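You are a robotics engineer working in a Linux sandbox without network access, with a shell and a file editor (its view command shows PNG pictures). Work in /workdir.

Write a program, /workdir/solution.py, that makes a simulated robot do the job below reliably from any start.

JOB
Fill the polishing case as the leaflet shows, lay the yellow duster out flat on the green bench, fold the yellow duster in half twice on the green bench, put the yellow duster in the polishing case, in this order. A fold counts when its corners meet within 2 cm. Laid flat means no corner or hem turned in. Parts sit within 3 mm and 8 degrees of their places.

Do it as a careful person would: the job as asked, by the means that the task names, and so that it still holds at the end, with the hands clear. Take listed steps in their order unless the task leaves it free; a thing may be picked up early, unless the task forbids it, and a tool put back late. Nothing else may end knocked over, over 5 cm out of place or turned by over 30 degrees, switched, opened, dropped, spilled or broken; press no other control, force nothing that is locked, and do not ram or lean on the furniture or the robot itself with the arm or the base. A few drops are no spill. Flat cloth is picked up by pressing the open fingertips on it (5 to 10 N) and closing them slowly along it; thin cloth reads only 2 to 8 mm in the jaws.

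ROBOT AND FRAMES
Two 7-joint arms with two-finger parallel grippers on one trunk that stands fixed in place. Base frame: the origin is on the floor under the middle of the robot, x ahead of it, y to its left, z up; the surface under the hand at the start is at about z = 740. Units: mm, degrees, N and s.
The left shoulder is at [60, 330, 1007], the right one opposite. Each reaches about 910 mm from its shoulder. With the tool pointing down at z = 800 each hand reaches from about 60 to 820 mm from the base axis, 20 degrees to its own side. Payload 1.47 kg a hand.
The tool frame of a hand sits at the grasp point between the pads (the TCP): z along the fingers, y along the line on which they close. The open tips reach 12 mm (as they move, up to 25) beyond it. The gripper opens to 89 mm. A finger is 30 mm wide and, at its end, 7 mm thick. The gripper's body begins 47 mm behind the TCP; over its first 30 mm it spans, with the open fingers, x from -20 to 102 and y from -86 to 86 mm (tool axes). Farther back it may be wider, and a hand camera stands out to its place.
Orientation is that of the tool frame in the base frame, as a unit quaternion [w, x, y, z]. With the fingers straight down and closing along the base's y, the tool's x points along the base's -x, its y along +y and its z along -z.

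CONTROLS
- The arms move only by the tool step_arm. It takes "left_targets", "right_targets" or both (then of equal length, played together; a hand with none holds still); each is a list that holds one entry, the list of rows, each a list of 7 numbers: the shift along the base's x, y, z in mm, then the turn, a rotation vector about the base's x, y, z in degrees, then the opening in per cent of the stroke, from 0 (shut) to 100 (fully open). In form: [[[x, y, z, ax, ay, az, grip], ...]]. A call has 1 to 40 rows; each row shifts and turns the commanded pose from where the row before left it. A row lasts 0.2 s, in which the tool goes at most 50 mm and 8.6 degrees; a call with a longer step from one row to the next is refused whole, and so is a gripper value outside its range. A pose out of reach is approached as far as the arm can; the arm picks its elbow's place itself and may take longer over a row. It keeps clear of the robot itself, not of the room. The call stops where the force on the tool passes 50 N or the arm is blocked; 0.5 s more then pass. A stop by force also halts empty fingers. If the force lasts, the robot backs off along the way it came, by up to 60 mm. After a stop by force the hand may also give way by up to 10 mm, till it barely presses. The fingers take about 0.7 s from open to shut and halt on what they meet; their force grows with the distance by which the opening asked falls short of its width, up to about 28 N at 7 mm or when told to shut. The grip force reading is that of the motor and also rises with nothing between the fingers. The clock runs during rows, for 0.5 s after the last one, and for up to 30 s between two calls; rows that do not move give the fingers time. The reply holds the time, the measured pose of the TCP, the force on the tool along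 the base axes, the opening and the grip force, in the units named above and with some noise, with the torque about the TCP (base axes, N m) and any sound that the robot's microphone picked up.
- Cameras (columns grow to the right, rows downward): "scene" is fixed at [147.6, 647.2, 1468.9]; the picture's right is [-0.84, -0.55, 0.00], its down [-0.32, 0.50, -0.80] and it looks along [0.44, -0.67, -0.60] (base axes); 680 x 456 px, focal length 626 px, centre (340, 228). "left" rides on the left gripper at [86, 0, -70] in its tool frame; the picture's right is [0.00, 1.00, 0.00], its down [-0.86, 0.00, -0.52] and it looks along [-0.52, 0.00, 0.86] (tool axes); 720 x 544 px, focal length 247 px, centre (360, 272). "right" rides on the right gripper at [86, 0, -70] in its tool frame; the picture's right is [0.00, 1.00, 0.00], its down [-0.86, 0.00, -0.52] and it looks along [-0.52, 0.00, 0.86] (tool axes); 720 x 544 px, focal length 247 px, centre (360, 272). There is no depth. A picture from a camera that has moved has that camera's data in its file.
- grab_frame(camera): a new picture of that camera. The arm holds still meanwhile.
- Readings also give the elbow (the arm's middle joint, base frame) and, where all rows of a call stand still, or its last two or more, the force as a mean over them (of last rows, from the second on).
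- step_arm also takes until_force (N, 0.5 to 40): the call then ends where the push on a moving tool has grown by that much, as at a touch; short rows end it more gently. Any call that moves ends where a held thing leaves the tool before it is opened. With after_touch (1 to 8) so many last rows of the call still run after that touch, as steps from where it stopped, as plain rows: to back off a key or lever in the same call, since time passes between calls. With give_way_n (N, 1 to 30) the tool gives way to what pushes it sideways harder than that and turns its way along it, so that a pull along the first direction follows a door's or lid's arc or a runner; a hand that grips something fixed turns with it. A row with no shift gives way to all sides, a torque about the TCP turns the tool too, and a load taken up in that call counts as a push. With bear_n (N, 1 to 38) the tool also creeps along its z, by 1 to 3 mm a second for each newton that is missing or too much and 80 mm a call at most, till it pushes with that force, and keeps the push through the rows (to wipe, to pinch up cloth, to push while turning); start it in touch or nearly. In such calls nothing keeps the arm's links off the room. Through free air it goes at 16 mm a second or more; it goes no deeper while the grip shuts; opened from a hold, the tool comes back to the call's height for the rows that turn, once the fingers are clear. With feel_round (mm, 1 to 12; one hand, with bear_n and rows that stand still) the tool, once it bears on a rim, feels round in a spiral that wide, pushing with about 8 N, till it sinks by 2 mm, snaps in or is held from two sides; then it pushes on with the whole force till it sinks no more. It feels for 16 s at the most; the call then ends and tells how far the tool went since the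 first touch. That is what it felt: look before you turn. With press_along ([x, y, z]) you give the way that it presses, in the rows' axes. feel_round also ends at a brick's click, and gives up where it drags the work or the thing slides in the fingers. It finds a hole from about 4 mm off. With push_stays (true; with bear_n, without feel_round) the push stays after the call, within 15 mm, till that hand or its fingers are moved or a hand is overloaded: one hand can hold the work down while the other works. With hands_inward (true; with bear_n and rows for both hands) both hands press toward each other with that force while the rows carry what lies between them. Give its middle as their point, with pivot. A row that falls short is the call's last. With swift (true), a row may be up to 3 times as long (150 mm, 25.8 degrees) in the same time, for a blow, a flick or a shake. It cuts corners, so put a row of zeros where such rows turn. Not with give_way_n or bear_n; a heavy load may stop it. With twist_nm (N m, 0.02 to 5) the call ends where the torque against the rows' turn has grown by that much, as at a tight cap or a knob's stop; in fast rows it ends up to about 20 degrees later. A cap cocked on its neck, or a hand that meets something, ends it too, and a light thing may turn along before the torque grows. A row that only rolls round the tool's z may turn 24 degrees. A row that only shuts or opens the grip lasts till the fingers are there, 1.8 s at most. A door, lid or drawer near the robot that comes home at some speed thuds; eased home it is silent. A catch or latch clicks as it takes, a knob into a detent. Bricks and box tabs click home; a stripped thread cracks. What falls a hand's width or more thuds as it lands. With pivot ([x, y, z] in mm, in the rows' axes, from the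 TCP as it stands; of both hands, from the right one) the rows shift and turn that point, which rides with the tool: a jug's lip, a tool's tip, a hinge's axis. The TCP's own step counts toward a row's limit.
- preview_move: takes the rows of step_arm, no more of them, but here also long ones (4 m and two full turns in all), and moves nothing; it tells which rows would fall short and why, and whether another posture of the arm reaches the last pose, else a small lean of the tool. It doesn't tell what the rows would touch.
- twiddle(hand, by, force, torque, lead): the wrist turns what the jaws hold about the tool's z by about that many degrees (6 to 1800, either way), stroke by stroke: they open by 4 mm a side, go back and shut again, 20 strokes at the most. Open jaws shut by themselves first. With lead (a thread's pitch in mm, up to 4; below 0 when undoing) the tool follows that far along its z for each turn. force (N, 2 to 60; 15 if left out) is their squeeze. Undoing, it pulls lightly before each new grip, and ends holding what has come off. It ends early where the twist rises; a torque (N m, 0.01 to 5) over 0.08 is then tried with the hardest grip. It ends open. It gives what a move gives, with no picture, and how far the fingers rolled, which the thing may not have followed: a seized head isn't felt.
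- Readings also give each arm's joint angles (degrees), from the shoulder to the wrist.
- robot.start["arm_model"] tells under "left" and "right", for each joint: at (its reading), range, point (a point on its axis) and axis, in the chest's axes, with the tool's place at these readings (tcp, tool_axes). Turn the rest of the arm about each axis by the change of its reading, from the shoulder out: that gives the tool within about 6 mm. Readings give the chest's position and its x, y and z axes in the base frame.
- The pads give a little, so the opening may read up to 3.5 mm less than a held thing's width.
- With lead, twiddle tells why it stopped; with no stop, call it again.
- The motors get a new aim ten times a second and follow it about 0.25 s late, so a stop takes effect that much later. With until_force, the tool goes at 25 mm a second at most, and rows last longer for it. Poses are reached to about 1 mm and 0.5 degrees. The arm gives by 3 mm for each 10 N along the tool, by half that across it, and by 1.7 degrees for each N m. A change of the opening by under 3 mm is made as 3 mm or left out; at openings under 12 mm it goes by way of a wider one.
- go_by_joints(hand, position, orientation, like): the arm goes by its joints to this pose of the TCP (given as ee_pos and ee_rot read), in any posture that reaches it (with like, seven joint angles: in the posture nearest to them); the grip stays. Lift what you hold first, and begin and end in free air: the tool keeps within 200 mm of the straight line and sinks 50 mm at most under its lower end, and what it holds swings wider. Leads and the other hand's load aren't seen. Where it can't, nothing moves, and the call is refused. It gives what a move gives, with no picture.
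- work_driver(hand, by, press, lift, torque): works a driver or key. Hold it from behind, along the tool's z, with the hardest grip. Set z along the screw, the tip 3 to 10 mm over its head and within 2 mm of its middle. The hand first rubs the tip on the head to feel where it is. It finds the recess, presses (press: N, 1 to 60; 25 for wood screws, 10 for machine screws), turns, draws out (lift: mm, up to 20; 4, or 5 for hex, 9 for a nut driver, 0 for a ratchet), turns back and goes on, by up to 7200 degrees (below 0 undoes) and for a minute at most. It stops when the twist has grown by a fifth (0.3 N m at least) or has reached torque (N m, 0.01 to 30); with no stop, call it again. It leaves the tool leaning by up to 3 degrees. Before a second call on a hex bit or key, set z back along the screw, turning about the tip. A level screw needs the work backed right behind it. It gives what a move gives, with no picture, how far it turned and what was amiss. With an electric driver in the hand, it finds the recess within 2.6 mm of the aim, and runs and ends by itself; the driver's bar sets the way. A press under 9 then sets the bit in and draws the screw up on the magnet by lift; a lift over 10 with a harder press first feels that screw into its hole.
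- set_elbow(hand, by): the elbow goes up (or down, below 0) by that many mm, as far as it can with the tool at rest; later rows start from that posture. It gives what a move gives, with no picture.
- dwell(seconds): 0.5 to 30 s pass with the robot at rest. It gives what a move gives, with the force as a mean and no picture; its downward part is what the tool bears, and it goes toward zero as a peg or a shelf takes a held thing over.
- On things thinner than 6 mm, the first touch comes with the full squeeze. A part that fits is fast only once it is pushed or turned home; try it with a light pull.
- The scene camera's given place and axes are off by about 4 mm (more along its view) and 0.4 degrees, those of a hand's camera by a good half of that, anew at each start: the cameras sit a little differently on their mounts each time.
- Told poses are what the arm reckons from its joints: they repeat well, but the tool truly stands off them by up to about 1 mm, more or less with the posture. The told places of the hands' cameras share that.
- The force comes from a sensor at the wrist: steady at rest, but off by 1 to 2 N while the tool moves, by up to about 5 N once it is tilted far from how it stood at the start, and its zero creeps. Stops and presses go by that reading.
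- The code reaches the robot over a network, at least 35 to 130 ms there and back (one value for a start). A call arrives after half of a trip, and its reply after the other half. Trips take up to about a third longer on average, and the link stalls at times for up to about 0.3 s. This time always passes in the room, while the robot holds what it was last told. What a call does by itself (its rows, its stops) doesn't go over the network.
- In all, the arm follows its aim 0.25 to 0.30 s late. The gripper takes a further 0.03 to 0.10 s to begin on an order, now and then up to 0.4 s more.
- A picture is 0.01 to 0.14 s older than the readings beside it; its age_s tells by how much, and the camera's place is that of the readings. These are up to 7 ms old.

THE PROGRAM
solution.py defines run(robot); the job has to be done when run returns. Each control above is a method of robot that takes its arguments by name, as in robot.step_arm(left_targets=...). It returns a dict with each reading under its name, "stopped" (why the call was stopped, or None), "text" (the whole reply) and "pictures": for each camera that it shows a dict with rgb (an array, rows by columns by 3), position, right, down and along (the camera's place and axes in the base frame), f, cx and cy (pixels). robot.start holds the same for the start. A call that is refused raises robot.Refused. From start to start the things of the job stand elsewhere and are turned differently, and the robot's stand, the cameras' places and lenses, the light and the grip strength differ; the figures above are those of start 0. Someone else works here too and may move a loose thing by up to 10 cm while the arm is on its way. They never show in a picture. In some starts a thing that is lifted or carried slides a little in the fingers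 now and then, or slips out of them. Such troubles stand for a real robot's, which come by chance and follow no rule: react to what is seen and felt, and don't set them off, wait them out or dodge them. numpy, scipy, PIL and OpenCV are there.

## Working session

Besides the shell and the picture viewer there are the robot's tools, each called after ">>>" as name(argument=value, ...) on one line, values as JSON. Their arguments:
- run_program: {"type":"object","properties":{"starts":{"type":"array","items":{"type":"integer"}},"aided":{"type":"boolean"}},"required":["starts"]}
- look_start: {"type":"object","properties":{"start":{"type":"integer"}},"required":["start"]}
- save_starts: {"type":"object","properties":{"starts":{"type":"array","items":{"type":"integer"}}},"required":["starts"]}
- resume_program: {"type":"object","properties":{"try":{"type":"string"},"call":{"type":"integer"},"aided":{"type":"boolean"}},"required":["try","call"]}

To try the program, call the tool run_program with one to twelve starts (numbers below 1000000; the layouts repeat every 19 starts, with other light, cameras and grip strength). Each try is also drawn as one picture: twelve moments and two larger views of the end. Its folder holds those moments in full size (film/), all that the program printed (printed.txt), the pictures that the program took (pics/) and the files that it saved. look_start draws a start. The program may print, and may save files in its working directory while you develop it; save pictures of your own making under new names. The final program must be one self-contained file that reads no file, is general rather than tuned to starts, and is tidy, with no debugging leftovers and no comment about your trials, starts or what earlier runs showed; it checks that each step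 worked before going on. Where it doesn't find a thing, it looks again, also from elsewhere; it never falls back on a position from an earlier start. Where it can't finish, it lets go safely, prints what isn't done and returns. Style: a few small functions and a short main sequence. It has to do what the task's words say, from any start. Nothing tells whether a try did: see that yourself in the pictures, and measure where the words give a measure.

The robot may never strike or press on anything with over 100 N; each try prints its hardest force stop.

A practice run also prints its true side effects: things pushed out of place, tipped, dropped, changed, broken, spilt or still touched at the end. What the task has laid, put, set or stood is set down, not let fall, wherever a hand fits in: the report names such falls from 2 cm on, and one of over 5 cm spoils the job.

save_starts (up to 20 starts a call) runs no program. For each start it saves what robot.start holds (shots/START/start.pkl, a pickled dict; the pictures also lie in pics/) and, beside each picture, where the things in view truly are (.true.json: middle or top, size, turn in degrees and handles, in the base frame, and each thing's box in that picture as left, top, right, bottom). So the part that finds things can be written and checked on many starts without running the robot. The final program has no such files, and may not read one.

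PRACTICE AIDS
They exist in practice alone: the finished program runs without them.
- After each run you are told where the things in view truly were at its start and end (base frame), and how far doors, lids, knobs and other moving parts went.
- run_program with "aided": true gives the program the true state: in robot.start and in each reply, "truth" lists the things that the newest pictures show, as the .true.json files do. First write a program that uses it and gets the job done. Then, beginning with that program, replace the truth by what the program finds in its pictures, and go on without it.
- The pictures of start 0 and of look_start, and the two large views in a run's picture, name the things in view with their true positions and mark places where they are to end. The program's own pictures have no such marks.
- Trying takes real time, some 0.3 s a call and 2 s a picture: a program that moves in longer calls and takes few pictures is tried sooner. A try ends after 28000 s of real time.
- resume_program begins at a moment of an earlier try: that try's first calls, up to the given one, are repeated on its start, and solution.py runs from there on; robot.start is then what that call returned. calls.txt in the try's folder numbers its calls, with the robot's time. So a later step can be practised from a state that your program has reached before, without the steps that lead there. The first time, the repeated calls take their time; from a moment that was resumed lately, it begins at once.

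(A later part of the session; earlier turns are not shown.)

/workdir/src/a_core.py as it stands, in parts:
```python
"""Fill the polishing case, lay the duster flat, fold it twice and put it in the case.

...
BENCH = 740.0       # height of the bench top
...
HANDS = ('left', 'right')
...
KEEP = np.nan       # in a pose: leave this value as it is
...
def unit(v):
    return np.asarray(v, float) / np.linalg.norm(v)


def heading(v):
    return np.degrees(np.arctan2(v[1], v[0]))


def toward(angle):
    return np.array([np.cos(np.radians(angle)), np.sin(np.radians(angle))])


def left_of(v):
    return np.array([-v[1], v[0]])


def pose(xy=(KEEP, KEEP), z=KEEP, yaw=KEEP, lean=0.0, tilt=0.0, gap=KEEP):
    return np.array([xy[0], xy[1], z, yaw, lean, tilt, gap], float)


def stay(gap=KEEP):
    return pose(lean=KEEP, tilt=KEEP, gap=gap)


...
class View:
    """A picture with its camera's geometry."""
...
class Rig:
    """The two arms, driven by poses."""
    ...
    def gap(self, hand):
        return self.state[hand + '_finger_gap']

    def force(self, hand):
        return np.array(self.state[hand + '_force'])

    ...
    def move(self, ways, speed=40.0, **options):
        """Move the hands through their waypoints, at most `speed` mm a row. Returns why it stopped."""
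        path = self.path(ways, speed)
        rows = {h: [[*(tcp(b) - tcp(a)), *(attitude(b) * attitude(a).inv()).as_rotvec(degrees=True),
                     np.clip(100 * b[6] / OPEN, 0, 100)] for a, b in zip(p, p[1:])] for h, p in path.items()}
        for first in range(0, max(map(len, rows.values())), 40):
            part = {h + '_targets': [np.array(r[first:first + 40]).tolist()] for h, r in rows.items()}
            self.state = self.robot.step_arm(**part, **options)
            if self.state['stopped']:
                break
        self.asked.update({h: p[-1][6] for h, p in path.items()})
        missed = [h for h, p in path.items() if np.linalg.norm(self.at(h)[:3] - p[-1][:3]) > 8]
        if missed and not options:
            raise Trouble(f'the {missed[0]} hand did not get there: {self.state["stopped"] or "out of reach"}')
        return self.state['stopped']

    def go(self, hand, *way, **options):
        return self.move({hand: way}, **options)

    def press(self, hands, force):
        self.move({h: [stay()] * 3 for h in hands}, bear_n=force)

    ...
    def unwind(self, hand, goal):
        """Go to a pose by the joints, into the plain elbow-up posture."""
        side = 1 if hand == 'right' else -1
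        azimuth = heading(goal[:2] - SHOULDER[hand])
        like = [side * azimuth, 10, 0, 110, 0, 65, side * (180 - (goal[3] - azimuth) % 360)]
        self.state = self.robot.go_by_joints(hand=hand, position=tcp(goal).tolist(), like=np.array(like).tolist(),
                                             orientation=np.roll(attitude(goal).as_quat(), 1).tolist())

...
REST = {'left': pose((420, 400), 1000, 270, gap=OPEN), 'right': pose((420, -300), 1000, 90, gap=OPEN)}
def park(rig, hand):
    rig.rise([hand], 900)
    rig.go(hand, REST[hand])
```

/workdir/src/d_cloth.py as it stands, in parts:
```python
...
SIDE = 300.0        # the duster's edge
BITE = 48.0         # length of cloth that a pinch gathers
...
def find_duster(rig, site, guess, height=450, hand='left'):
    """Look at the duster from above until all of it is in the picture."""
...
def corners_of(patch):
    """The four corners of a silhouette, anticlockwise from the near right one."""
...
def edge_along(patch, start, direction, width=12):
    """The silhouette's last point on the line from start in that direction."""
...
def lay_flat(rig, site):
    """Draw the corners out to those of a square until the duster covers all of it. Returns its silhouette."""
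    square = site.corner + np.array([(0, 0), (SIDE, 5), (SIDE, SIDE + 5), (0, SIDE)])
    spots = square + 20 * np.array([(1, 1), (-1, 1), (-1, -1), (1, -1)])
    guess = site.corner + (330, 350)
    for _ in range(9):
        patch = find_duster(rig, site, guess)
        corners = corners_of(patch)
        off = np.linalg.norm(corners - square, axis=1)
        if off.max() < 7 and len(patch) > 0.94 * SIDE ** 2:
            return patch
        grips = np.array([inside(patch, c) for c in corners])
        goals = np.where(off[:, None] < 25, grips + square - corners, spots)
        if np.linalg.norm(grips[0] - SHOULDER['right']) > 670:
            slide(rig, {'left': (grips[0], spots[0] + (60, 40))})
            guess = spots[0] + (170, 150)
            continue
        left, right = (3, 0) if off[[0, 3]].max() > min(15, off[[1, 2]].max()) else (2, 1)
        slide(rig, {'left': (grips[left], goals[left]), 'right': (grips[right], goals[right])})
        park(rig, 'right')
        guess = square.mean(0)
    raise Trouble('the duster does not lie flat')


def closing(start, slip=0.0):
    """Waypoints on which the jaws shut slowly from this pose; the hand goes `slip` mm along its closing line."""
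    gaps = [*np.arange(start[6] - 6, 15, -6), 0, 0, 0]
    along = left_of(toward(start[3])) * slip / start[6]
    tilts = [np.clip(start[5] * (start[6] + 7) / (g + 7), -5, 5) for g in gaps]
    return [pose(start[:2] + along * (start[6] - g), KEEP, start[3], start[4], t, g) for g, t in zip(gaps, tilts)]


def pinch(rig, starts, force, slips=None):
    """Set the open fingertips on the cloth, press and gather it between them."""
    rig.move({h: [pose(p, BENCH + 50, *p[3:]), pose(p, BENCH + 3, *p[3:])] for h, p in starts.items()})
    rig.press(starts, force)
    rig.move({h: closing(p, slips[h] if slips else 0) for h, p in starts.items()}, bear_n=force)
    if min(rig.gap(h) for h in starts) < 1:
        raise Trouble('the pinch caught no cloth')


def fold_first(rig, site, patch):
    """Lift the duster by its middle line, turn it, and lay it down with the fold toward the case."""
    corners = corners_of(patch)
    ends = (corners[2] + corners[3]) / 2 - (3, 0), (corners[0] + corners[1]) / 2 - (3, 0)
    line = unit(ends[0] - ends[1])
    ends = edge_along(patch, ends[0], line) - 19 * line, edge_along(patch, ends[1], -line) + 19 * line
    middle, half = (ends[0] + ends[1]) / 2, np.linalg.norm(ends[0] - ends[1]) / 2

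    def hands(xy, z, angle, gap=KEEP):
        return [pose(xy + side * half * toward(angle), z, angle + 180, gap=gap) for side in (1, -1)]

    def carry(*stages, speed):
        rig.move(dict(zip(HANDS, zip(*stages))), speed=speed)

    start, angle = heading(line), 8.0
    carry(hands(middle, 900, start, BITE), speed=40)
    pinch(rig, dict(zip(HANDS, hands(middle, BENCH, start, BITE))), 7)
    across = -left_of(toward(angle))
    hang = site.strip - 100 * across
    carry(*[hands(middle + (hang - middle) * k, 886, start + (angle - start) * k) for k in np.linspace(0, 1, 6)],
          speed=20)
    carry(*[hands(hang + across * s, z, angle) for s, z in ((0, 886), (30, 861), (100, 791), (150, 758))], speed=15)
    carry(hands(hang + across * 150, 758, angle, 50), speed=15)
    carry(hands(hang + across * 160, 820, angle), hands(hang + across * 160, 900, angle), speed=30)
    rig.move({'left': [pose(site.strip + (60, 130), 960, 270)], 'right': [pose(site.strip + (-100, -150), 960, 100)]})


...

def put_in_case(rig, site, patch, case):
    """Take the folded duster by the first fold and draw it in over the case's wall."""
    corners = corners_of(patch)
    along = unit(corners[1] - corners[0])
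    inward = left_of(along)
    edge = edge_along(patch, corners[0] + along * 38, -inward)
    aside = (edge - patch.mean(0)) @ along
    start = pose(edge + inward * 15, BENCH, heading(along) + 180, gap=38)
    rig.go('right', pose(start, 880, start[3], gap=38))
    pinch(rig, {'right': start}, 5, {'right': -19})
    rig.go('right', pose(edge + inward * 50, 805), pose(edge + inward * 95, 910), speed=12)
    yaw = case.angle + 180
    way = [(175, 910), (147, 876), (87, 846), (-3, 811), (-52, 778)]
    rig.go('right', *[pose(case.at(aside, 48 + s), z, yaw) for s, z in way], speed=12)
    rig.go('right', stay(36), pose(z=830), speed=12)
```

View /workdir/dev/a.png

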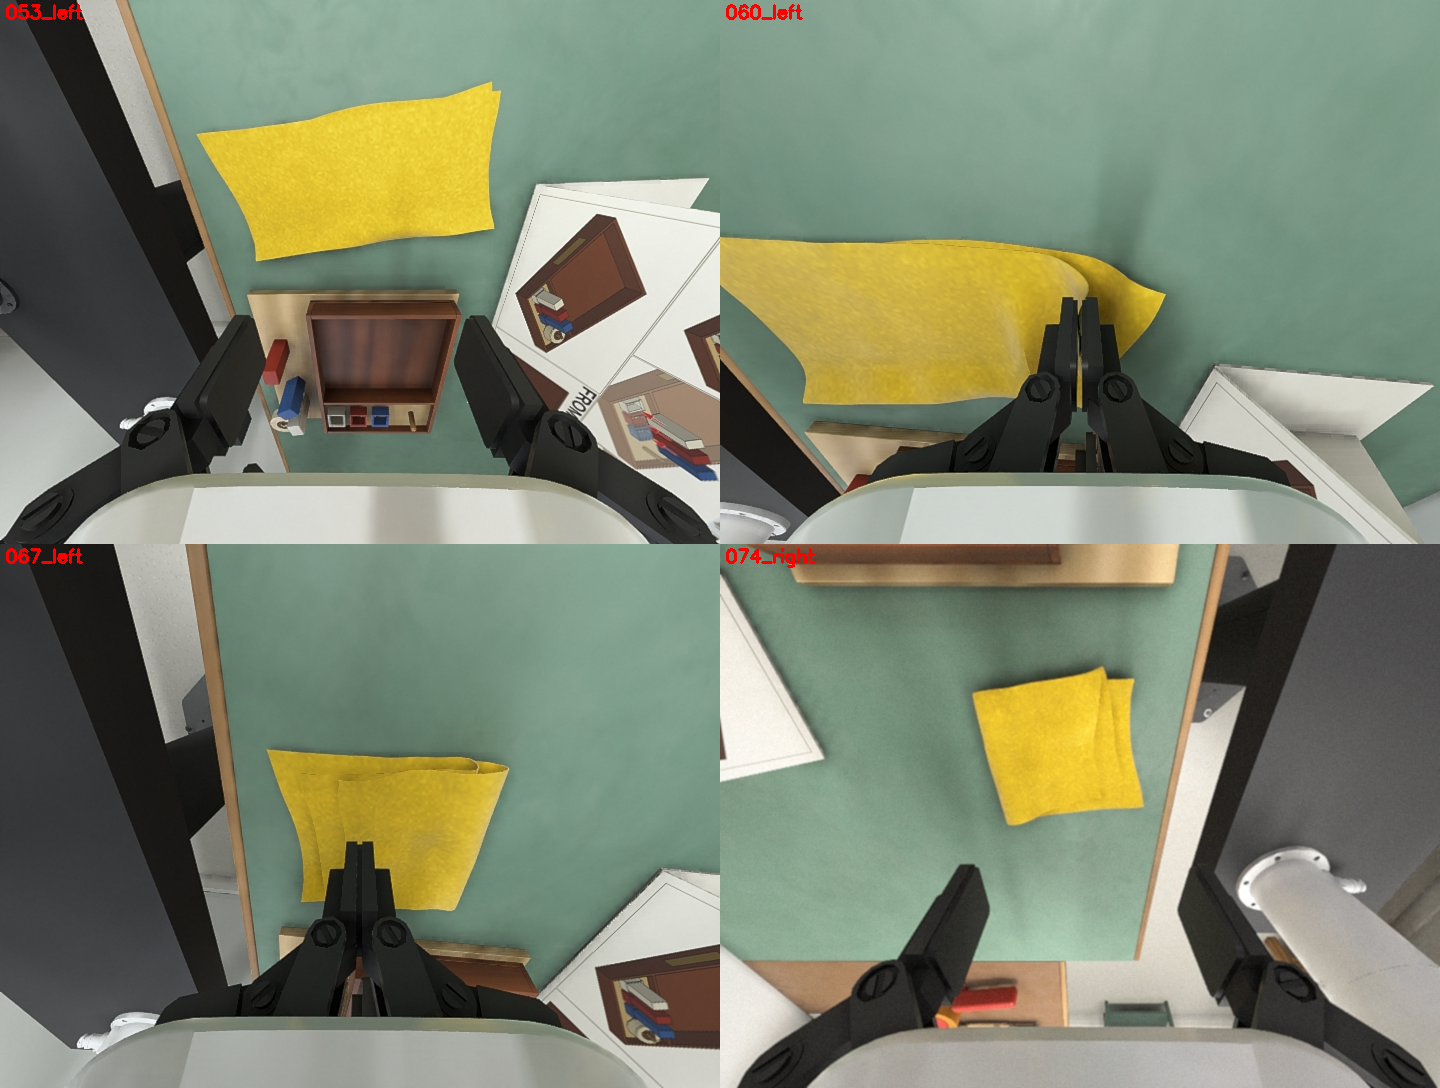

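```bash
cd /workdir; sed -i 's/p\[-1\]\[:3\]) > 8\]/p[-1][:3]) > 15]/' src/a_core.py
cat > dev/hook.py <<'EOF'

import os, re
CASES = {}
class Case:
    def __init__(s, c): s.centre = np.array(c[:2], float); s.angle = 0.0
    def at(s, a, b): return s.centre + (a, b)
class Site:
    def __init__(s, front, case):
        s.front = front; s.free_from = case.centre[1] + 165
        x = min(front + 40, 375); y = max(case.centre[1] + 230, -25)
        s.corner = np.array([x, max(case.centre[1] + 195, -60)]); s.strip = np.array([x + 160, y + 75])
TRUTH = {}
def look(self, camera):
    rep = self.robot.grab_frame(camera=camera)
    for t in rep.get('truth', []): TRUTH[t['name'], 'top' in t] = t
    return View(rep['pictures'][camera])
Rig.look = look
def TC(): return np.array(TRUTH['yellow duster', False]['own_corners'], float)
def tc(tag, patch=None):
    c = TC(); sp = max(np.linalg.norm(a - b) for a in c for b in c)
    if tag == 'flat': s = 'seen-true %s area %.2f' % ((corners_of(patch) - c[:, :2]).round().astype(int).tolist(), len(patch) / 9e4)
    elif tag.startswith('fold1'):
        e = unit((c[2] + c[3] - c[0] - c[1])[:2]); f = lambda v: (round(v[:2] @ e), round(v[:2] @ left_of(e)))
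        s = 'bottom-top near %s far %s len %.0f' % (f(c[1] - c[0]), f(c[2] - c[3]), np.linalg.norm(c[3] - c[0]))
    else: s = 'spread %.0f T1,T2,B2 - B1 %s' % (sp, (c[[0, 3, 2]] - c[1]).round().astype(int).tolist())
    print(tag, s)
RUN, START = map(int, re.search(r'(\d+)_start(\d+)', os.getcwd()).groups())
def setup(robot):
    rig = Rig(robot)
    for t in robot.start.get('truth', []): TRUTH[t['name'], 'top' in t] = t
    case = Case(CASES[START % 19]); site = Site(case.centre[0] - 229, case)
    return rig, case, site
def report(rig, e):
    print('TROUBLE', e, [rig.at(h).round().tolist() for h in HANDS], [l for l in rig.state['text'].split('\n') if 'reach' in l or 'stop' in l.lower()])
EOF
python3 - <<'EOF'
import json,glob
C={}
for s in range(19):
    for f in glob.glob(f'/workdir/shots/{s}/pics/*.true.json'):
        d=json.load(open(f)); d=d if isinstance(d,list) else d.get('things',d)
        for t in d:
            if t['name']=='polishing case' and 'top' not in t: C[s]=[round(v) for v in t['centre'][:2]]
print(C)
p='/workdir/dev/hook.py'; s=open(p).read().replace('CASES = {}','CASES = '+str(C)); open(p,'w').write(s)
EOF
cat > dev/b.sh <<'EOF'
#!/bin/bash
cd /workdir; cat src/a_core.py src/d_cloth.py dev/hook.py dev/x.py > solution.py; python3 -m py_compile solution.py && ls -d runs/* | tail -1
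EOF
chmod +x dev/b.sh
cat > dev/x.py <<'EOF'
def run(robot):
    rig, case, site = setup(robot)
    def drag(spot, d, f):
        c0 = TC()
        rig.go('left', pose(spot, 790, 270, gap=0), pose(spot, 752))
        rig.go('left', *[stay()] * 5, bear_n=f)
        z = rig.at('left')[2]; fz = rig.force('left')[2]
        rig.go('left', pose(spot + d), speed=4, bear_n=f)
        z2 = rig.at('left')[2]
        rig.go('left', pose(z=800), pose(spot + (0, -40), 860)); rig.look('left')
        print(f, d, 'z %.1f %.1f fz %.1f' % (z, z2, fz), (TC() - c0).round().astype(int).tolist())
    rig.look('left')
    c = TC()
    if np.linalg.norm(c[0] - c[3]) > 200:
        for f, d in [(1, (0, 10)), (2, (0, -10)), (4, (0, 10)), (2, (-10, 0)), (2, (10, 0)), (1.5, (0, -10))]:
            drag(TC()[3, :2] + (-22, -25), np.array(d), f)
        drag(TC()[3, :2] + (-22, -110), np.array((0, -10)), 2)
    else:
        rig.go('right', pose((400, -100), 900, 98))
        for f, d in [(1, (-12, 0)), (2, (-12, 0)), (4, (-12, 0)), (2, (0, 10)), (2, (0, -10)), (2, (-12, 0))]:
            drag(TC()[2, :2] + (25, -22), np.array(d), f); tc('fold2')
EOF
dev/b.sh
```

```text
{0: [534, -265], 1: [584, -365], 2: [534, -265], 3: [484, -215], 4: [584, -215], 5: [484, -165], 6: [484, -215], 7: [584, -315], 8: [534, -265], 9: [584, -265], 10: [534, -265], 11: [534, -315], 12: [534, -165], 13: [584, -265], 14: [484, -215], 15: [534, -315], 16: [434, -265], 17: [484, -215], 18: [484, -165]}
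runs/048_start5
```

>>> resume_program(try="048_start5", call=39, aided=true)

```text
start 5: the program ran to its end; ended at 137 s after 36 calls; force stops 0; side effects: none; picture: runs/049_start5/film.png
truly, at the start (base frame, mm): white compound bar middle [340.0, -250.0, 783.0], turned -78.0 degrees; red compound bar middle [324.0, -108.0, 783.0], turned -90.0 degrees; blue compound bar middle [334.0, -201.0, 783.0], turned -146.0 degrees; hard buffing wheel middle [298.0, -312.0, 762.0], turned 99.0 degrees; yellow duster middle [607.0, 356.0, 753.0], its own corners [[511.0, 260.0, 741.0], [724.0, 306.0, 741.0], [690.0, 459.0, 741.0], [493.0, 420.0, 741.0]], 40% lying open; green bench top [645.0, -92.0, 740.0], turned -90.0 degrees; polishing case top [484.0, -117.0, 758.0], turned -90.0 degrees; polishing case middle [484.0, -165.0, 779.0], turned -90.0 degrees; polishing board middle [442.0, -165.0, 746.0], turned -90.0 degrees; polishing leaflet middle [756.0, -65.0, 873.0], turned -88.0 degrees
truly, at the end (base frame, mm): white compound bar middle [340.0, -250.0, 783.0], turned -78.0 degrees; red compound bar middle [324.0, -108.0, 783.0], turned -90.0 degrees; blue compound bar middle [334.0, -201.0, 783.0], turned -146.0 degrees; hard buffing wheel middle [298.0, -312.0, 762.0], turned 99.0 degrees; yellow duster middle [453.0, 149.0, 742.0], its own corners [[282.0, 195.0, 742.0], [293.0, 186.0, 741.0], [590.0, 239.0, 741.0], [579.0, 245.0, 741.0]], 53% lying open; green bench top [645.0, -92.0, 740.0], turned -90.0 degrees; polishing case top [484.0, -117.0, 758.0], turned -90.0 degrees; polishing leaflet middle [756.0, -65.0, 873.0], turned -88.0 degrees; polishing board middle [442.0, -165.0, 746.0], turned -90.0 degrees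; polishing case middle [484.0, -165.0, 779.0], turned -90.0 degrees
1 [ 0 10] z 750.0 747.8 fz -0.1 [[0, 0, 0], [0, 0, 0], [0, 0, 0], [0, 0, 0]]
2 [  0 -10] z 748.6 745.4 fz -0.2 [[0, 0, 0], [0, 0, 0], [0, 0, 0], [0, 0, 0]]
4 [ 0 10] z 743.4 742.3 fz -0.2 [[0, -1, 0], [0, 0, 0], [-1, 9, 0], [-1, 8, 0]]
2 [-10   0] z 746.2 743.8 fz -0.4 [[0, 0, 0], [0, 0, 0], [0, 0, 0], [0, 0, 0]]
2 [10  0] z 748.3 745.9 fz -0.2 [[0, 0, 0], [0, 0, 0], [0, 0, 0], [0, 0, 0]]
1.5 [  0 -10] z 749.2 746.4 fz -0.4 [[0, 0, 0], [0, 0, 0], [0, 0, 0], [0, 0, 0]]
2 [  0 -10] z 748.5 745.2 fz -0.3 [[0, 0, 0], [0, 0, 0], [0, 0, 0], [0, 0, 0]]
```

>>> resume_program(try="048_start5", call=50, aided=true)

```text
start 5: the program ran to its end; ended at 152 s after 32 calls; force stops 0; side effects: none; picture: runs/050_start5/film.png
truly, at the start (base frame, mm): white compound bar middle [340.0, -250.0, 783.0], turned -78.0 degrees; red compound bar middle [324.0, -108.0, 783.0], turned -90.0 degrees; blue compound bar middle [334.0, -201.0, 783.0], turned -146.0 degrees; hard buffing wheel middle [298.0, -312.0, 762.0], turned 99.0 degrees; yellow duster middle [607.0, 356.0, 753.0], its own corners [[511.0, 260.0, 741.0], [724.0, 306.0, 741.0], [690.0, 459.0, 741.0], [493.0, 420.0, 741.0]], 40% lying open; green bench top [645.0, -92.0, 740.0], turned -90.0 degrees; polishing case top [484.0, -117.0, 758.0], turned -90.0 degrees; polishing case middle [484.0, -165.0, 779.0], turned -90.0 degrees; polishing board middle [442.0, -165.0, 746.0], turned -90.0 degrees; polishing leaflet middle [756.0, -65.0, 873.0], turned -88.0 degrees
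truly, at the end (base frame, mm): white compound bar middle [340.0, -250.0, 783.0], turned -78.0 degrees; red compound bar middle [324.0, -108.0, 783.0], turned -90.0 degrees; blue compound bar middle [334.0, -201.0, 783.0], turned -146.0 degrees; hard buffing wheel middle [298.0, -312.0, 762.0], turned 99.0 degrees; yellow duster middle [376.0, 140.0, 745.0], its own corners [[272.0, 203.0, 742.0], [285.0, 194.0, 741.0], [327.0, 190.0, 747.0], [297.0, 189.0, 743.0]], 30% lying open; green bench top [645.0, -92.0, 740.0], turned -90.0 degrees; polishing case top [484.0, -117.0, 758.0], turned -90.0 degrees; polishing board middle [442.0, -165.0, 746.0], turned -90.0 degrees; polishing case middle [484.0, -165.0, 779.0], turned -90.0 degrees; polishing leaflet middle [756.0, -65.0, 873.0], turned -88.0 degrees
1 [-12   0] z 749.8 748.3 fz -0.4 [[0, 0, 0], [0, 0, 0], [0, 0, 0], [0, 0, 0]]
fold2 spread 57 T1,T2,B2 - B1 [[-12, 10, 1], [13, -4, 2], [43, -4, 7]]
2 [-12   0] z 747.7 745.3 fz -0.1 [[0, 0, 0], [0, 0, 0], [0, 0, 0], [0, 0, 0]]
fold2 spread 57 T1,T2,B2 - B1 [[-12, 10, 1], [13, -4, 2], [43, -4, 7]]
4 [-12   0] z 744.1 743.3 fz 0.4 [[-12, -2, 0], [-11, -1, 0], [-12, -1, -1], [-12, -2, 0]]
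fold2 spread 57 T1,T2,B2 - B1 [[-13, 9, 1], [12, -5, 2], [42, -4, 6]]
2 [ 0 10] z 748.9 746.5 fz -0.1 [[0, 0, 0], [0, 0, 0], [0, 0, 0], [0, 0, 0]]
fold2 spread 57 T1,T2,B2 - B1 [[-13, 9, 1], [12, -5, 2], [42, -4, 6]]
2 [  0 -10] z 748.6 745.3 fz -0.2 [[0, 0, 0], [0, 0, 0], [0, 0, 0], [0, 0, 0]]
fold2 spread 57 T1,T2,B2 - B1 [[-13, 9, 1], [12, -5, 2], [42, -4, 6]]
2 [-12   0] z 748.3 745.7 fz 0.1 [[0, 0, 0], [0, 0, 0], [0, 0, 0], [0, 0, 0]]
fold2 spread 57 T1,T2,B2 - B1 [[-13, 9, 1], [12, -5, 2], [42, -4, 6]]
```

```bash
cd /workdir; cat > dev/x.py <<'EOF'
def run(robot):
    rig, case, site = setup(robot)
    patch = find_duster(rig, site, site.strip, 300); tc('fold1'); c = TC()
    corners = corners_of(patch)
    way = unit(corners[3] - corners[2]); across = left_of(way)
    far = edge_along(patch, corners[2] + across * 23, -way)
    print('corner seen', corners[2].round(1), 'true', c[2], c[3], 'far', far.round(1), 'way', way.round(2))
    start = pose(far + way * 20, BENCH, heading(across), 0, -2.4, 48)
    rig.go('left', pose(start, 790, *start[3:]), pose(start, 750, *start[3:]), stay(), stay())
    T = lambda: np.array(rig.state['left_wrist_torque'])
    t0 = T(); f0 = rig.force('left')
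    def rep(tag):
        t = T() - t0; f = rig.force('left') - f0
        print(tag, 'z %.1f tilt %.1f gap %.1f fz %.1f f_way %.1f  outer-offset %.1f hem-offset %.1f' % (rig.at('left')[2], rig.at('left')[5], rig.gap('left'), f[2], f[:2] @ way,
              1000 * (np.array([-t[1], t[0]]) @ -way) / f[2], 1000 * (np.array([-t[1], t[0]]) @ -across) / f[2]))
        rig.look('left')
    rig.go('left', pose(start, 743, *start[3:])); rig.press(['left'], 8); rep('pressed')
    for w in closing(start, -24)[:-2]:
        rig.go('left', w, bear_n=8); rep('w')
    rig.go('left', pose(far + way * 56, 790)); rep('up'); print(TC())
EOF
dev/b.sh
cat > dev/crop.sh <<'EOF'
#!/bin/bash
# usage: crop.sh cols scale 'sedrange' x0 x1 y0 y1 [run]
cd /workdir; d=${8:-$(ls -d runs/* | tail -1)}
python3 - $1 $2 $4 $5 $6 $7 $(ls $d/pics/*.png | grep -v 000_ | sed -n "$3") <<'PY'
import sys,cv2,numpy as np
cols=int(sys.argv[1]); sc=float(sys.argv[2]); x0,x1,y0,y1=map(int,sys.argv[3:7]); ims=[]
for f in sys.argv[7:]:
    im=cv2.resize(cv2.imread(f)[y0:y1,x0:x1],None,fx=sc,fy=sc,interpolation=cv2.INTER_CUBIC if sc>=1 else cv2.INTER_AREA)
    cv2.putText(im,f.split('/')[1][:3]+'/'+f.split('/')[-1][:-4],(5,15),0,0.5,(0,0,255),1); ims.append(im)
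while len(ims)%cols: ims.append(np.zeros_like(ims[0]))
cv2.imwrite('dev/a.png',np.vstack([np.hstack(ims[i:i+cols]) for i in range(0,len(ims),cols)]))
PY
EOF
chmod +x dev/crop.sh
```

```text
runs/050_start5
```

>>> resume_program(try="048_start5", call=39, aided=true)

```text
start 5: the program ran to its end; ended at 108 s after 20 calls; force stops 0; side effects: lk duster is still touched; picture: runs/051_start5/film.png
truly, at the start (base frame, mm): white compound bar middle [340.0, -250.0, 783.0], turned -78.0 degrees; red compound bar middle [324.0, -108.0, 783.0], turned -90.0 degrees; blue compound bar middle [334.0, -201.0, 783.0], turned -146.0 degrees; hard buffing wheel middle [298.0, -312.0, 762.0], turned 99.0 degrees; yellow duster middle [607.0, 356.0, 753.0], its own corners [[511.0, 260.0, 741.0], [724.0, 306.0, 741.0], [690.0, 459.0, 741.0], [493.0, 420.0, 741.0]], 40% lying open; green bench top [645.0, -92.0, 740.0], turned -90.0 degrees; polishing case top [484.0, -117.0, 758.0], turned -90.0 degrees; polishing case middle [484.0, -165.0, 779.0], turned -90.0 degrees; polishing board middle [442.0, -165.0, 746.0], turned -90.0 degrees; polishing leaflet middle [756.0, -65.0, 873.0], turned -88.0 degrees
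truly, at the end (base frame, mm): white compound bar middle [340.0, -250.0, 783.0], turned -78.0 degrees; red compound bar middle [324.0, -108.0, 783.0], turned -90.0 degrees; blue compound bar middle [334.0, -201.0, 783.0], turned -146.0 degrees; hard buffing wheel middle [298.0, -312.0, 762.0], turned 99.0 degrees; yellow duster middle [449.0, 153.0, 746.0], its own corners [[287.0, 206.0, 741.0], [295.0, 189.0, 741.0], [566.0, 224.0, 741.0], [534.0, 227.0, 790.0]], 48% lying open; green bench top [645.0, -92.0, 740.0], turned -90.0 degrees; polishing case top [484.0, -117.0, 758.0], turned -90.0 degrees; polishing board middle [442.0, -165.0, 746.0], turned -90.0 degrees; polishing case middle [484.0, -165.0, 779.0], turned -90.0 degrees; polishing leaflet middle [756.0, -65.0, 873.0], turned -88.0 degrees
fold1 bottom-top near (9, -11) far (10, -8) len 301
corner seen [583. 239.] true [591. 230. 741.] [580. 237. 741.] far [596.5 217.7] way [-0.99 -0.14]
pressed z 739.3 tilt -2.4 gap 48.8 fz 8.4 f_way 1.7  outer-offset -3.7 hem-offset 7.7
w z 740.3 tilt -2.0 gap 42.8 fz 7.5 f_way -2.6  outer-offset 13.6 hem-offset 0.7
w z 741.1 tilt -2.8 gap 36.8 fz 7.8 f_way -4.3  outer-offset 36.1 hem-offset -1.3
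w z 741.9 tilt -3.4 gap 30.8 fz 8.2 f_way -4.6  outer-offset 36.0 hem-offset 2.2
w z 742.1 tilt -4.2 gap 24.8 fz 9.0 f_way -4.7  outer-offset 28.3 hem-offset 1.6
w z 742.1 tilt -4.7 gap 18.9 fz 8.5 f_way -4.6  outer-offset 26.1 hem-offset -8.5
w z 741.9 tilt -6.1 gap 2.3 fz 8.3 f_way -1.8  outer-offset 4.1 hem-offset -5.5
up z 783.8 tilt -0.6 gap 2.3 fz -0.1 f_way -0.1  outer-offset 28.4 hem-offset 198.0
[[287. 206. 741.]
 [295. 189. 741.]
 [566. 224. 741.]
 [534. 227. 791.]]
```

```bash
cd /workdir; dev/crop.sh 4 1.6 '2,$p' 240 480 215 365
```

```text
(no output)
```

View /workdir/dev/a.png

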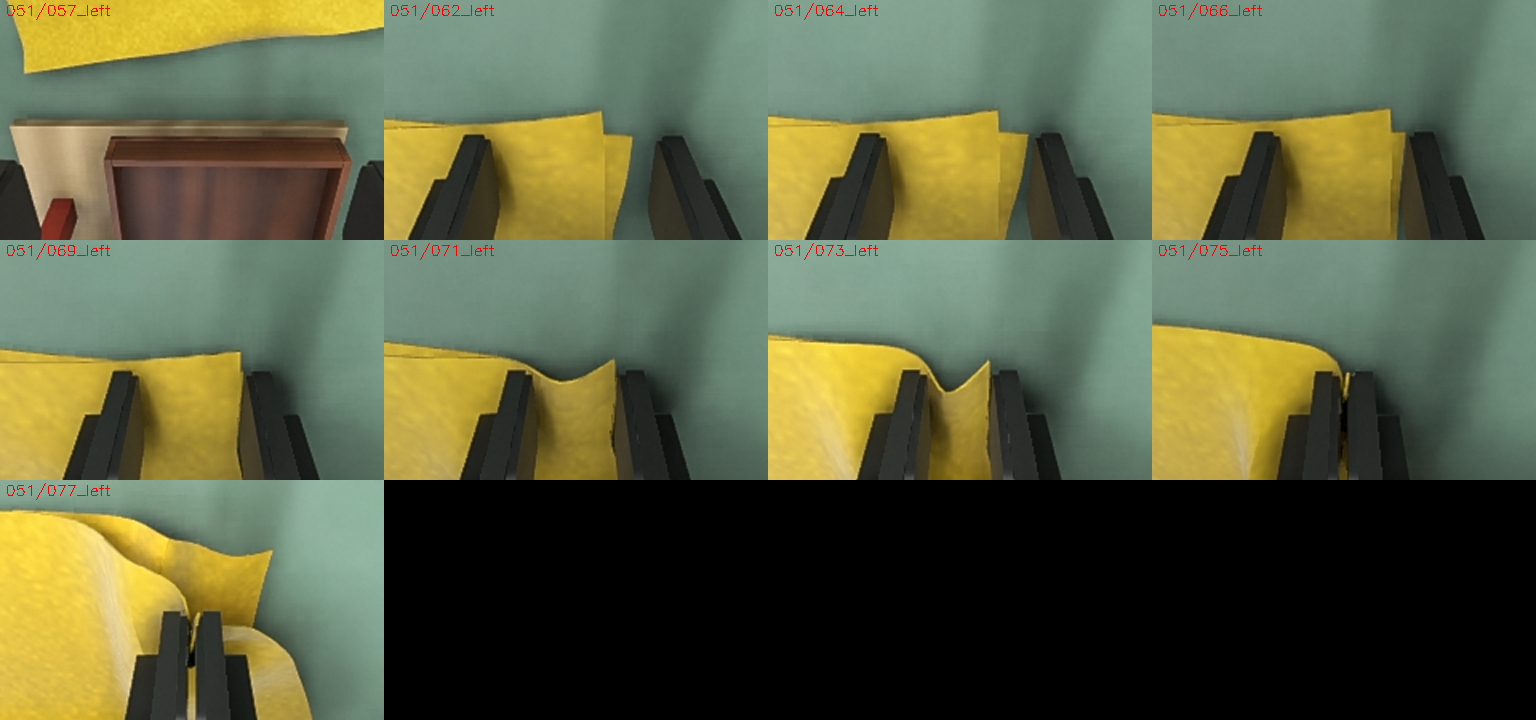

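```bash
cd /workdir; cat > dev/x.py <<'EOF'
def trial(rig, site, tilt, out, lane=28, F=8, G=48, slip=-0.5, sched=1):
    patch = find_duster(rig, site, site.strip, 300); c = TC()
    e = unit((c[2] + c[3] - c[0] - c[1])[:2]); pr = (c[2] - c[3])[:2]
    corners = corners_of(patch)
    way = unit(corners[3] - corners[2]); across = left_of(way)
    far = edge_along(patch, corners[2] + across * lane, -way)
    start = pose(far + way * (G / 2 - out), BENCH, heading(across), 0, -tilt, G)
    rig.go('left', pose(start, 790, *start[3:]), pose(start, 743, *start[3:])); rig.press(['left'], F); z0 = rig.at('left')[2]
    ws = closing(start, slip * G)
    if sched == 0:
        for w in ws: w[5] = -tilt
    rig.go('left', *ws, bear_n=F); z1 = rig.at('left')[2]; g = rig.gap('left'); p = rig.at('left')
    rig.go('left', pose(p[:2] + way * 15, 775), speed=12); rig.look('left'); d = TC()
    print('tilt %.1f out %d lane %d F %d slip %.1f sch %d | prot %.0f side %.0f | z %.1f %.1f gap %.1f B2z %.0f T2z %.0f B2-T2 %s %s' % (tilt, out, lane, F, slip, sched, pr @ e, pr @ left_of(e), z0, z1, g, d[2, 2], d[3, 2], (d[2] - d[3]).round().astype(int).tolist(), 'OK' if d[2, 2] > 755 else 'FAIL'))
    rig.go('left', pose(p[:2] - way * 8, 746), speed=12)
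    rig.go('left', pose(p[:2] - way * 32, 746, gap=50), stay(), stay(), pose(z=790), speed=8)
    a = far + way * 45
    rig.go('left', pose(a, 790, gap=0), stay(), stay(), pose(a, 750), pose(a - way * 50, 747), pose(z=800), speed=10)
def run(robot):
    rig, case, site = setup(robot)
    for a in [(1.2, 4), (1.2, -5), (0.5, 4), (1.8, 4), (0, -5), (1.2, 4)]:
        trial(rig, site, *a)
EOF
dev/b.sh
```

```text
runs/051_start5
```

>>> resume_program(try="048_start5", call=39, aided=true)

```text
start 5: the program ran to its end; ended at 208 s after 60 calls; force stops 0; side effects: none; picture: runs/052_start5/film.png
truly, at the start (base frame, mm): white compound bar middle [340.0, -250.0, 783.0], turned -78.0 degrees; red compound bar middle [324.0, -108.0, 783.0], turned -90.0 degrees; blue compound bar middle [334.0, -201.0, 783.0], turned -146.0 degrees; hard buffing wheel middle [298.0, -312.0, 762.0], turned 99.0 degrees; yellow duster middle [607.0, 356.0, 753.0], its own corners [[511.0, 260.0, 741.0], [724.0, 306.0, 741.0], [690.0, 459.0, 741.0], [493.0, 420.0, 741.0]], 40% lying open; green bench top [645.0, -92.0, 740.0], turned -90.0 degrees; polishing case top [484.0, -117.0, 758.0], turned -90.0 degrees; polishing case middle [484.0, -165.0, 779.0], turned -90.0 degrees; polishing board middle [442.0, -165.0, 746.0], turned -90.0 degrees; polishing leaflet middle [756.0, -65.0, 873.0], turned -88.0 degrees
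truly, at the end (base frame, mm): white compound bar middle [340.0, -250.0, 783.0], turned -78.0 degrees; red compound bar middle [324.0, -108.0, 783.0], turned -90.0 degrees; blue compound bar middle [334.0, -201.0, 783.0], turned -146.0 degrees; hard buffing wheel middle [298.0, -312.0, 762.0], turned 99.0 degrees; yellow duster middle [501.0, 184.0, 743.0], its own corners [[365.0, 284.0, 741.0], [333.0, 220.0, 741.0], [629.0, 254.0, 741.0], [657.0, 242.0, 741.0]], 56% lying open; green bench top [645.0, -92.0, 740.0], turned -90.0 degrees; polishing case top [484.0, -117.0, 758.0], turned -90.0 degrees; polishing board middle [442.0, -165.0, 746.0], turned -90.0 degrees; polishing leaflet middle [756.0, -65.0, 873.0], turned -88.0 degrees; polishing case middle [484.0, -165.0, 779.0], turned -90.0 degrees
tilt 1.2 out 4 lane 28 F 8 slip -0.5 sch 1 | prot 10 side -8 | z 739.9 741.9 gap 2.0 B2z 741 T2z 758 B2-T2 [40, 0, -17] FAIL
tilt 1.2 out -5 lane 28 F 8 slip -0.5 sch 1 | prot -2 side -9 | z 740.0 742.2 gap 4.4 B2z 741 T2z 787 B2-T2 [52, 14, -46] FAIL
tilt 0.5 out 4 lane 28 F 8 slip -0.5 sch 1 | prot 3 side 3 | z 740.0 742.1 gap 2.9 B2z 741 T2z 786 B2-T2 [51, 13, -45] FAIL
tilt 1.8 out 4 lane 28 F 8 slip -0.5 sch 1 | prot -4 side 1 | z 739.6 742.4 gap 2.0 B2z 741 T2z 782 B2-T2 [45, 5, -41] FAIL
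tilt 0.0 out -5 lane 28 F 8 slip -0.5 sch 1 | prot -9 side -1 | z 740.4 742.5 gap 3.2 B2z 741 T2z 787 B2-T2 [59, 12, -46] FAIL
tilt 1.2 out 4 lane 28 F 8 slip -0.5 sch 1 | prot -12 side 9 | z 739.7 742.3 gap 2.3 B2z 741 T2z 784 B2-T2 [32, 7, -43] FAIL
```

```bash
cd /workdir; python3 - <<'EOF'
p='src/d_cloth.py'; s=open(p).read()
s=s.replace("[(0, 0), (SIDE, 5), (SIDE, SIDE + 5), (0, SIDE)]","[(0, 0), (SIDE, 0), (SIDE, SIDE), (0, SIDE)]")
a=s.index('def fold_first'); b=s.index('def put_in_case')
s=s[:a]+'''def together(rig, *stages, **options):
    """Move both hands; each stage is a pair of poses, left and right."""
    return rig.move(dict(zip(HANDS, zip(*stages))), **options)


def fold_first(rig, site, patch):
    """Lift the duster by its middle line, turn it, and lay it down with the fold toward the case."""
    corners = corners_of(patch)
    ends = (corners[2] + corners[3]) / 2 - (P['shift'], 0), (corners[0] + corners[1]) / 2 - (P['shift'], 0)
    line = unit(ends[0] - ends[1])
    ends = edge_along(patch, ends[0], line) - 19 * line, edge_along(patch, ends[1], -line) + 19 * line
    middle, half = (ends[0] + ends[1]) / 2, np.linalg.norm(ends[0] - ends[1]) / 2

    def hands(xy, z, angle, gap=KEEP):
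        return [pose(xy + side * half * toward(angle), z, angle + 180, gap=gap) for side in (1, -1)]

    start, angle = heading(line), 8.0
    together(rig, hands(middle, 900, start, BITE))
    pinch(rig, dict(zip(HANDS, hands(middle, BENCH, start, BITE))), 7)
    probe(rig, 'pinched1')
    across = -left_of(toward(angle))
    hang = site.strip - 100 * across
    together(rig, *[hands(middle + (hang - middle) * k, 886, start + (angle - start) * k)
                    for k in np.linspace(0, 1, 6)], speed=20)
    probe(rig, 'hang1')
    together(rig, *[hands(hang + across * s, z, angle) for s, z in ((0, 886), (30, 861), (100, 791), (150, 758))],
             speed=15)
    probe(rig, 'down1')
    together(rig, hands(hang + across * 150, 758, angle, 50), speed=15)
    together(rig, hands(hang + across * 160, 820, angle), speed=30)
    together(rig, [pose(site.strip + (60, 130), 960, 270), pose(site.strip + (-100, -150), 960, 100)])


def fold_second(rig, site, patch):
    corners = corners_of(patch)
    way = unit(corners[3] - corners[2])
    across = left_of(way)
    middle = (corners[2] + corners[3]) / 2 + across * 75 + way * P['shift2']
    hems = [edge_along(patch, middle + way * s, -across, 4) for s in (27, -27)]
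    hem, crease = np.mean(hems, 0), edge_along(patch, middle, across)
    lean = P['lean'], 10
    spots = hem + across * (15 * np.cos(np.radians(lean[0])) + P['inset']), crease - across * 20
    yaws = heading(left_of(hems[0] - hems[1])), heading(-across)

    def hands(s, z, gap=KEEP):
        return [pose(p + way * s, z, yaw, l, gap=gap) for p, yaw, l in zip(spots, yaws, lean)]

    together(rig, [pose(p[:2] - toward(p[3]) * 40, 860, *p[3:]) for p in hands(0, 860, BITE)])
    pinch(rig, dict(zip(HANDS, hands(0, BENCH, BITE))), 7)
    probe(rig, 'pinched2')
    together(rig, hands(0, 800), speed=12)
    probe(rig, 'lift2')
    together(rig, hands(0, 886), hands(100, 886), speed=15)
    probe(rig, 'hang2')
    together(rig, *[hands(100 - s, z) for s, z in ((30, 861), (100, 791), (150, 760))], speed=15)
    probe(rig, 'down2')
    together(rig, hands(-50, 760, 50), speed=15)
    together(rig, hands(-60, 830), speed=30)
    rig.go('right', pose(spots[1] + across * 100, 900, yaws[1]))


'''+s[b:]
s=s.replace("pose(p, BENCH + 3, *p[3:])]","pose(p, BENCH + 3 + 0.26 * p[4], *p[3:])]")
open(p,'w').write(s)
EOF
cat >> dev/hook.py <<'EOF'
P = dict(shift=13, shift2=0, lean=12, inset=0)
def probe(rig, tag):
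    rig.look('left'); c = TC(); g = '%.1f %.1f' % (rig.gap('left'), rig.gap('right'))
    if tag == 'hang1': print(tag, g, 'B-T z near %.0f far %.0f' % (c[1, 2] - c[0, 2], c[2, 2] - c[3, 2]), c[:, 2].round().tolist())
    elif tag == 'down1': tc('fold1 held')
    elif tag in ('hang2', 'down2'): tc(tag + ' ' + g)
EOF
cat > dev/x.py <<'EOF'
def run(robot):
    rig, case, site = setup(robot)
    try:
        for h in ('right', 'left'): rig.unwind(h, REST[h])
        patch = lay_flat(rig, site); tc('flat', patch)
        fold_first(rig, site, patch)
        patch = find_duster(rig, site, site.strip, 300); tc('fold1')
        fold_second(rig, site, patch)
        park(rig, 'left')
        patch = find_duster(rig, site, site.strip, 280, 'right'); tc('fold2')
    except Trouble as e: report(rig, e)
EOF
dev/b.sh
```

```text
runs/052_start5
```

>>> run_program(starts=[5,0,1], aided=true)

```text
start 5: the program ran to its end; ended at 154 s after 76 calls; force stops 0; side effects: none; picture: runs/053_start5/film.png
truly, at the start (base frame, mm): white compound bar middle [340.0, -250.0, 783.0], turned -78.0 degrees; red compound bar middle [324.0, -108.0, 783.0], turned -90.0 degrees; blue compound bar middle [334.0, -201.0, 783.0], turned -146.0 degrees; hard buffing wheel middle [298.0, -312.0, 762.0], turned 99.0 degrees; yellow duster middle [607.0, 356.0, 753.0], its own corners [[511.0, 260.0, 741.0], [724.0, 306.0, 741.0], [690.0, 459.0, 741.0], [493.0, 420.0, 741.0]], 40% lying open; green bench top [645.0, -92.0, 740.0], turned -90.0 degrees; polishing case top [484.0, -117.0, 758.0], turned -90.0 degrees; polishing case middle [484.0, -165.0, 779.0], turned -90.0 degrees; polishing board middle [442.0, -165.0, 746.0], turned -90.0 degrees; polishing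 leaflet middle [756.0, -65.0, 873.0], turned -88.0 degrees
truly, at the end (base frame, mm): red compound bar middle [324.0, -108.0, 783.0], turned -90.0 degrees; blue compound bar middle [334.0, -201.0, 783.0], turned -146.0 degrees; hard buffing wheel middle [298.0, -312.0, 762.0], turned 99.0 degrees; yellow duster middle [459.0, 141.0, 747.0], its own corners [[365.0, 184.0, 741.0], [369.0, 216.0, 741.0], [377.0, 207.0, 741.0], [482.0, 174.0, 740.0]], 29% lying open; polishing case top [484.0, -117.0, 758.0], turned -90.0 degrees; polishing board middle [442.0, -165.0, 746.0], turned -90.0 degrees; polishing case middle [484.0, -165.0, 779.0], turned -90.0 degrees; polishing leaflet middle [756.0, -65.0, 873.0], turned -88.0 degrees
flat seen-true [[3, 2], [4, -1], [5, 0], [4, 1]] area 1.00
hang1 2.0 2.3 B-T z near -25 far -25 [766.0, 741.0, 742.0, 767.0]
fold1 held bottom-top near (26, 34) far (23, 12) len 304
fold1 bottom-top near (26, 34) far (23, 12) len 303
hang2 2.0 2.9 spread 44 T1,T2,B2 - B1 [[-4, -34, -5], [31, -27, 17], [3, -7, -1]]
down2 2.0 2.9 spread 120 T1,T2,B2 - B1 [[-5, -32, 0], [112, -42, -1], [7, -9, 0]]
fold2 spread 121 T1,T2,B2 - B1 [[-4, -32, 0], [113, -42, -1], [8, -9, 0]]

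start 0: the program ran to its end; ended at 100 s after 44 calls; force stops 0; side effects: lk duster is still touched; picture: runs/053_start0/film.png
truly, at the start (base frame, mm): white compound bar middle [391.0, -273.0, 783.0], turned 133.0 degrees; red compound bar middle [359.0, -195.0, 783.0], turned 77.0 degrees; blue compound bar middle [365.0, -415.0, 783.0], turned 171.0 degrees; hard buffing wheel middle [329.0, -339.0, 758.0], turned -69.0 degrees; yellow duster middle [709.0, 323.0, 753.0], its own corners [[586.0, 264.0, 741.0], [803.0, 238.0, 741.0], [821.0, 393.0, 741.0], [621.0, 420.0, 741.0]], 40% lying open; green bench top [695.0, -192.0, 740.0], turned -90.0 degrees; polishing case top [534.0, -217.0, 758.0], turned -90.0 degrees; polishing case middle [534.0, -265.0, 779.0], turned -90.0 degrees; polishing board middle [492.0, -265.0, 746.0], turned -90.0 degrees
truly, at the end (base frame, mm): white compound bar middle [391.0, -273.0, 783.0], turned 133.0 degrees; red compound bar middle [359.0, -195.0, 783.0], turned 77.0 degrees; blue compound bar middle [365.0, -415.0, 783.0], turned 171.0 degrees; hard buffing wheel middle [329.0, -339.0, 758.0], turned -69.0 degrees; yellow duster middle [498.0, 44.0, 743.0], its own corners [[343.0, 38.0, 744.0], [350.0, 39.0, 741.0], [603.0, 164.0, 741.0], [613.0, 129.0, 742.0]], 50% lying open; polishing case top [534.0, -217.0, 758.0], turned -90.0 degrees; polishing board middle [492.0, -265.0, 746.0], turned -90.0 degrees; polishing case middle [534.0, -265.0, 779.0], turned -90.0 degrees; polishing leaflet middle [838.0, -199.0, 873.0], turned -104.0 degrees
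flat seen-true [[-3, -1], [1, -2], [3, 1], [-1, 3]] area 1.01
hang1 2.4 2.0 B-T z near -27 far -30 [768.0, 741.0, 741.0, 771.0]
fold1 held bottom-top near (12, -8) far (5, 35) len 302
fold1 bottom-top near (12, -8) far (5, 35) len 302
TROUBLE the pinch caught no cloth [[487.0, 112.0, 745.0, 282.0, 12.0, -0.0, 0.0], [517.0, -2.0, 744.0, 104.0, 10.0, -0.0, 0.0]] []

start 1: the program ran to its end; ended at 123 s after 58 calls; force stops 0; side effects: none; picture: runs/053_start1/film.png
truly, at the start (base frame, mm): white compound bar middle [390.0, -189.0, 771.0], turned -172.0 degrees; red compound bar middle [431.0, -245.0, 783.0], turned -28.0 degrees; blue compound bar middle [379.0, -531.0, 771.0], turned -52.0 degrees; hard buffing wheel middle [423.0, -460.0, 762.0], turned -90.0 degrees; yellow duster middle [714.0, 233.0, 753.0], its own corners [[601.0, 157.0, 741.0], [819.0, 162.0, 741.0], [814.0, 319.0, 741.0], [613.0, 317.0, 741.0]], 40% lying open; green bench top [745.0, -292.0, 740.0], turned -90.0 degrees; polishing case top [584.0, -318.0, 758.0], turned -90.0 degrees; polishing case middle [584.0, -365.0, 779.0], turned -90.0 degrees; polishing board middle [542.0, -365.0, 746.0], turned -90.0 degrees
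truly, at the end (base frame, mm): white compound bar middle [390.0, -189.0, 771.0], turned -172.0 degrees; red compound bar middle [431.0, -245.0, 783.0], turned -28.0 degrees; blue compound bar middle [379.0, -531.0, 771.0], turned -52.0 degrees; hard buffing wheel middle [423.0, -460.0, 762.0], turned -90.0 degrees; yellow duster middle [531.0, 50.0, 749.0], its own corners [[432.0, 87.0, 741.0], [460.0, 139.0, 741.0], [436.0, 89.0, 741.0], [509.0, 88.0, 741.0]], 30% lying open; green bench top [745.0, -292.0, 740.0], turned -90.0 degrees; polishing case top [584.0, -318.0, 758.0], turned -90.0 degrees; red tape gun middle [744.0, 479.0, 769.0], turned 10.0 degrees; brown carton right bottom flap middle [613.0, 695.0, 744.0], turned to -0.0 degrees (shut 90.0, open 0.0)
truly, parts that move: brown carton right bottom flap turns from 90 (shut) to 0 (open) degrees: -0 at the start, -0 to -0 on the way, -0 at the end
flat seen-true [[4, -1], [2, -2], [3, -1], [4, -1]] area 0.98
hang1 2.3 2.3 B-T z near -26 far -22 [767.0, 741.0, 746.0, 768.0]
fold1 held bottom-top near (29, -4) far (24, 12) len 300
fold1 bottom-top near (29, -3) far (25, 12) len 300
hang2 2.3 1.9 spread 58 T1,T2,B2 - B1 [[-10, -51, -25], [13, -36, -4], [22, -31, -30]]
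down2 2.3 1.9 spread 74 T1,T2,B2 - B1 [[-26, -53, 0], [48, -50, 0], [-25, -49, 0]]
fold2 spread 77 T1,T2,B2 - B1 [[-28, -52, 0], [49, -51, 0], [-24, -50, 0]]
```

```bash
cd /workdir; for s in 5 0 1; do grep grab runs/053_start$s/calls.txt | awk '{printf "%s ",$1}'; echo; done
python3 - <<'EOF'
p='src/d_cloth.py'; s=open(p).read()
a=s.index("    hang = site.strip - 100 * across"); b=s.index("    together(rig, [pose(site.strip + (60, 130)")
s=s[:a]+'''    crease = site.strip + 75 * across
    way = P['way']
    hang = crease + way[0][0] * across
    together(rig, *[hands(middle + (hang - middle) * k, way[0][1], start + (angle - start) * k)
                    for k in np.linspace(0, 1, 6)], speed=20)
    probe(rig, 'hang1')
    together(rig, *[hands(crease + across * s, z, angle) for s, z in way], speed=P['speed'])
    probe(rig, 'down1')
    together(rig, hands(crease, way[-1][1], angle, 50), speed=15)
    together(rig, hands(crease + across * 10, 820, angle), speed=30)
'''+s[b:]
s=s.replace("hands(0, 886), hands(100, 886)","hands(0, 905), hands(130, 905)").replace("hands(100 - s, z) for s, z in ((30, 861), (100, 791), (150, 760))","hands(s, z) for s, z in ((60, 860), (-10, 800), (-70, 760))").replace("hands(-50, 760, 50)","hands(-70, 760, 50)").replace("hands(-60, 830)","hands(-80, 830)")
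open(p,'w').write(s)
EOF
cat >> dev/hook.py <<'EOF'
P.update(shift=4, way=[(-210, 905), (-140, 862), (-60, 800), (0, 758)], speed=15)
EOF
cat > dev/x.py <<'EOF'
def run(robot):
    rig, case, site = setup(robot)
    try:
        patch = find_duster(rig, site, site.corner + 150); tc('flat', patch)
        fold_first(rig, site, patch)
        patch = find_duster(rig, site, site.strip, 300); tc('fold1')
        fold_second(rig, site, patch)
        park(rig, 'left')
        patch = find_duster(rig, site, site.strip, 280, 'right'); tc('fold2')
    except Trouble as e: report(rig, e)
EOF
dev/b.sh
```

```text
4 10 18 26 34 42 47 49 51 56 61 63 65 67 74 76 
4 10 18 26 31 33 35 40 
4 10 18 26 31 33 35 40 45 47 49 51 58 
runs/053_start5
```

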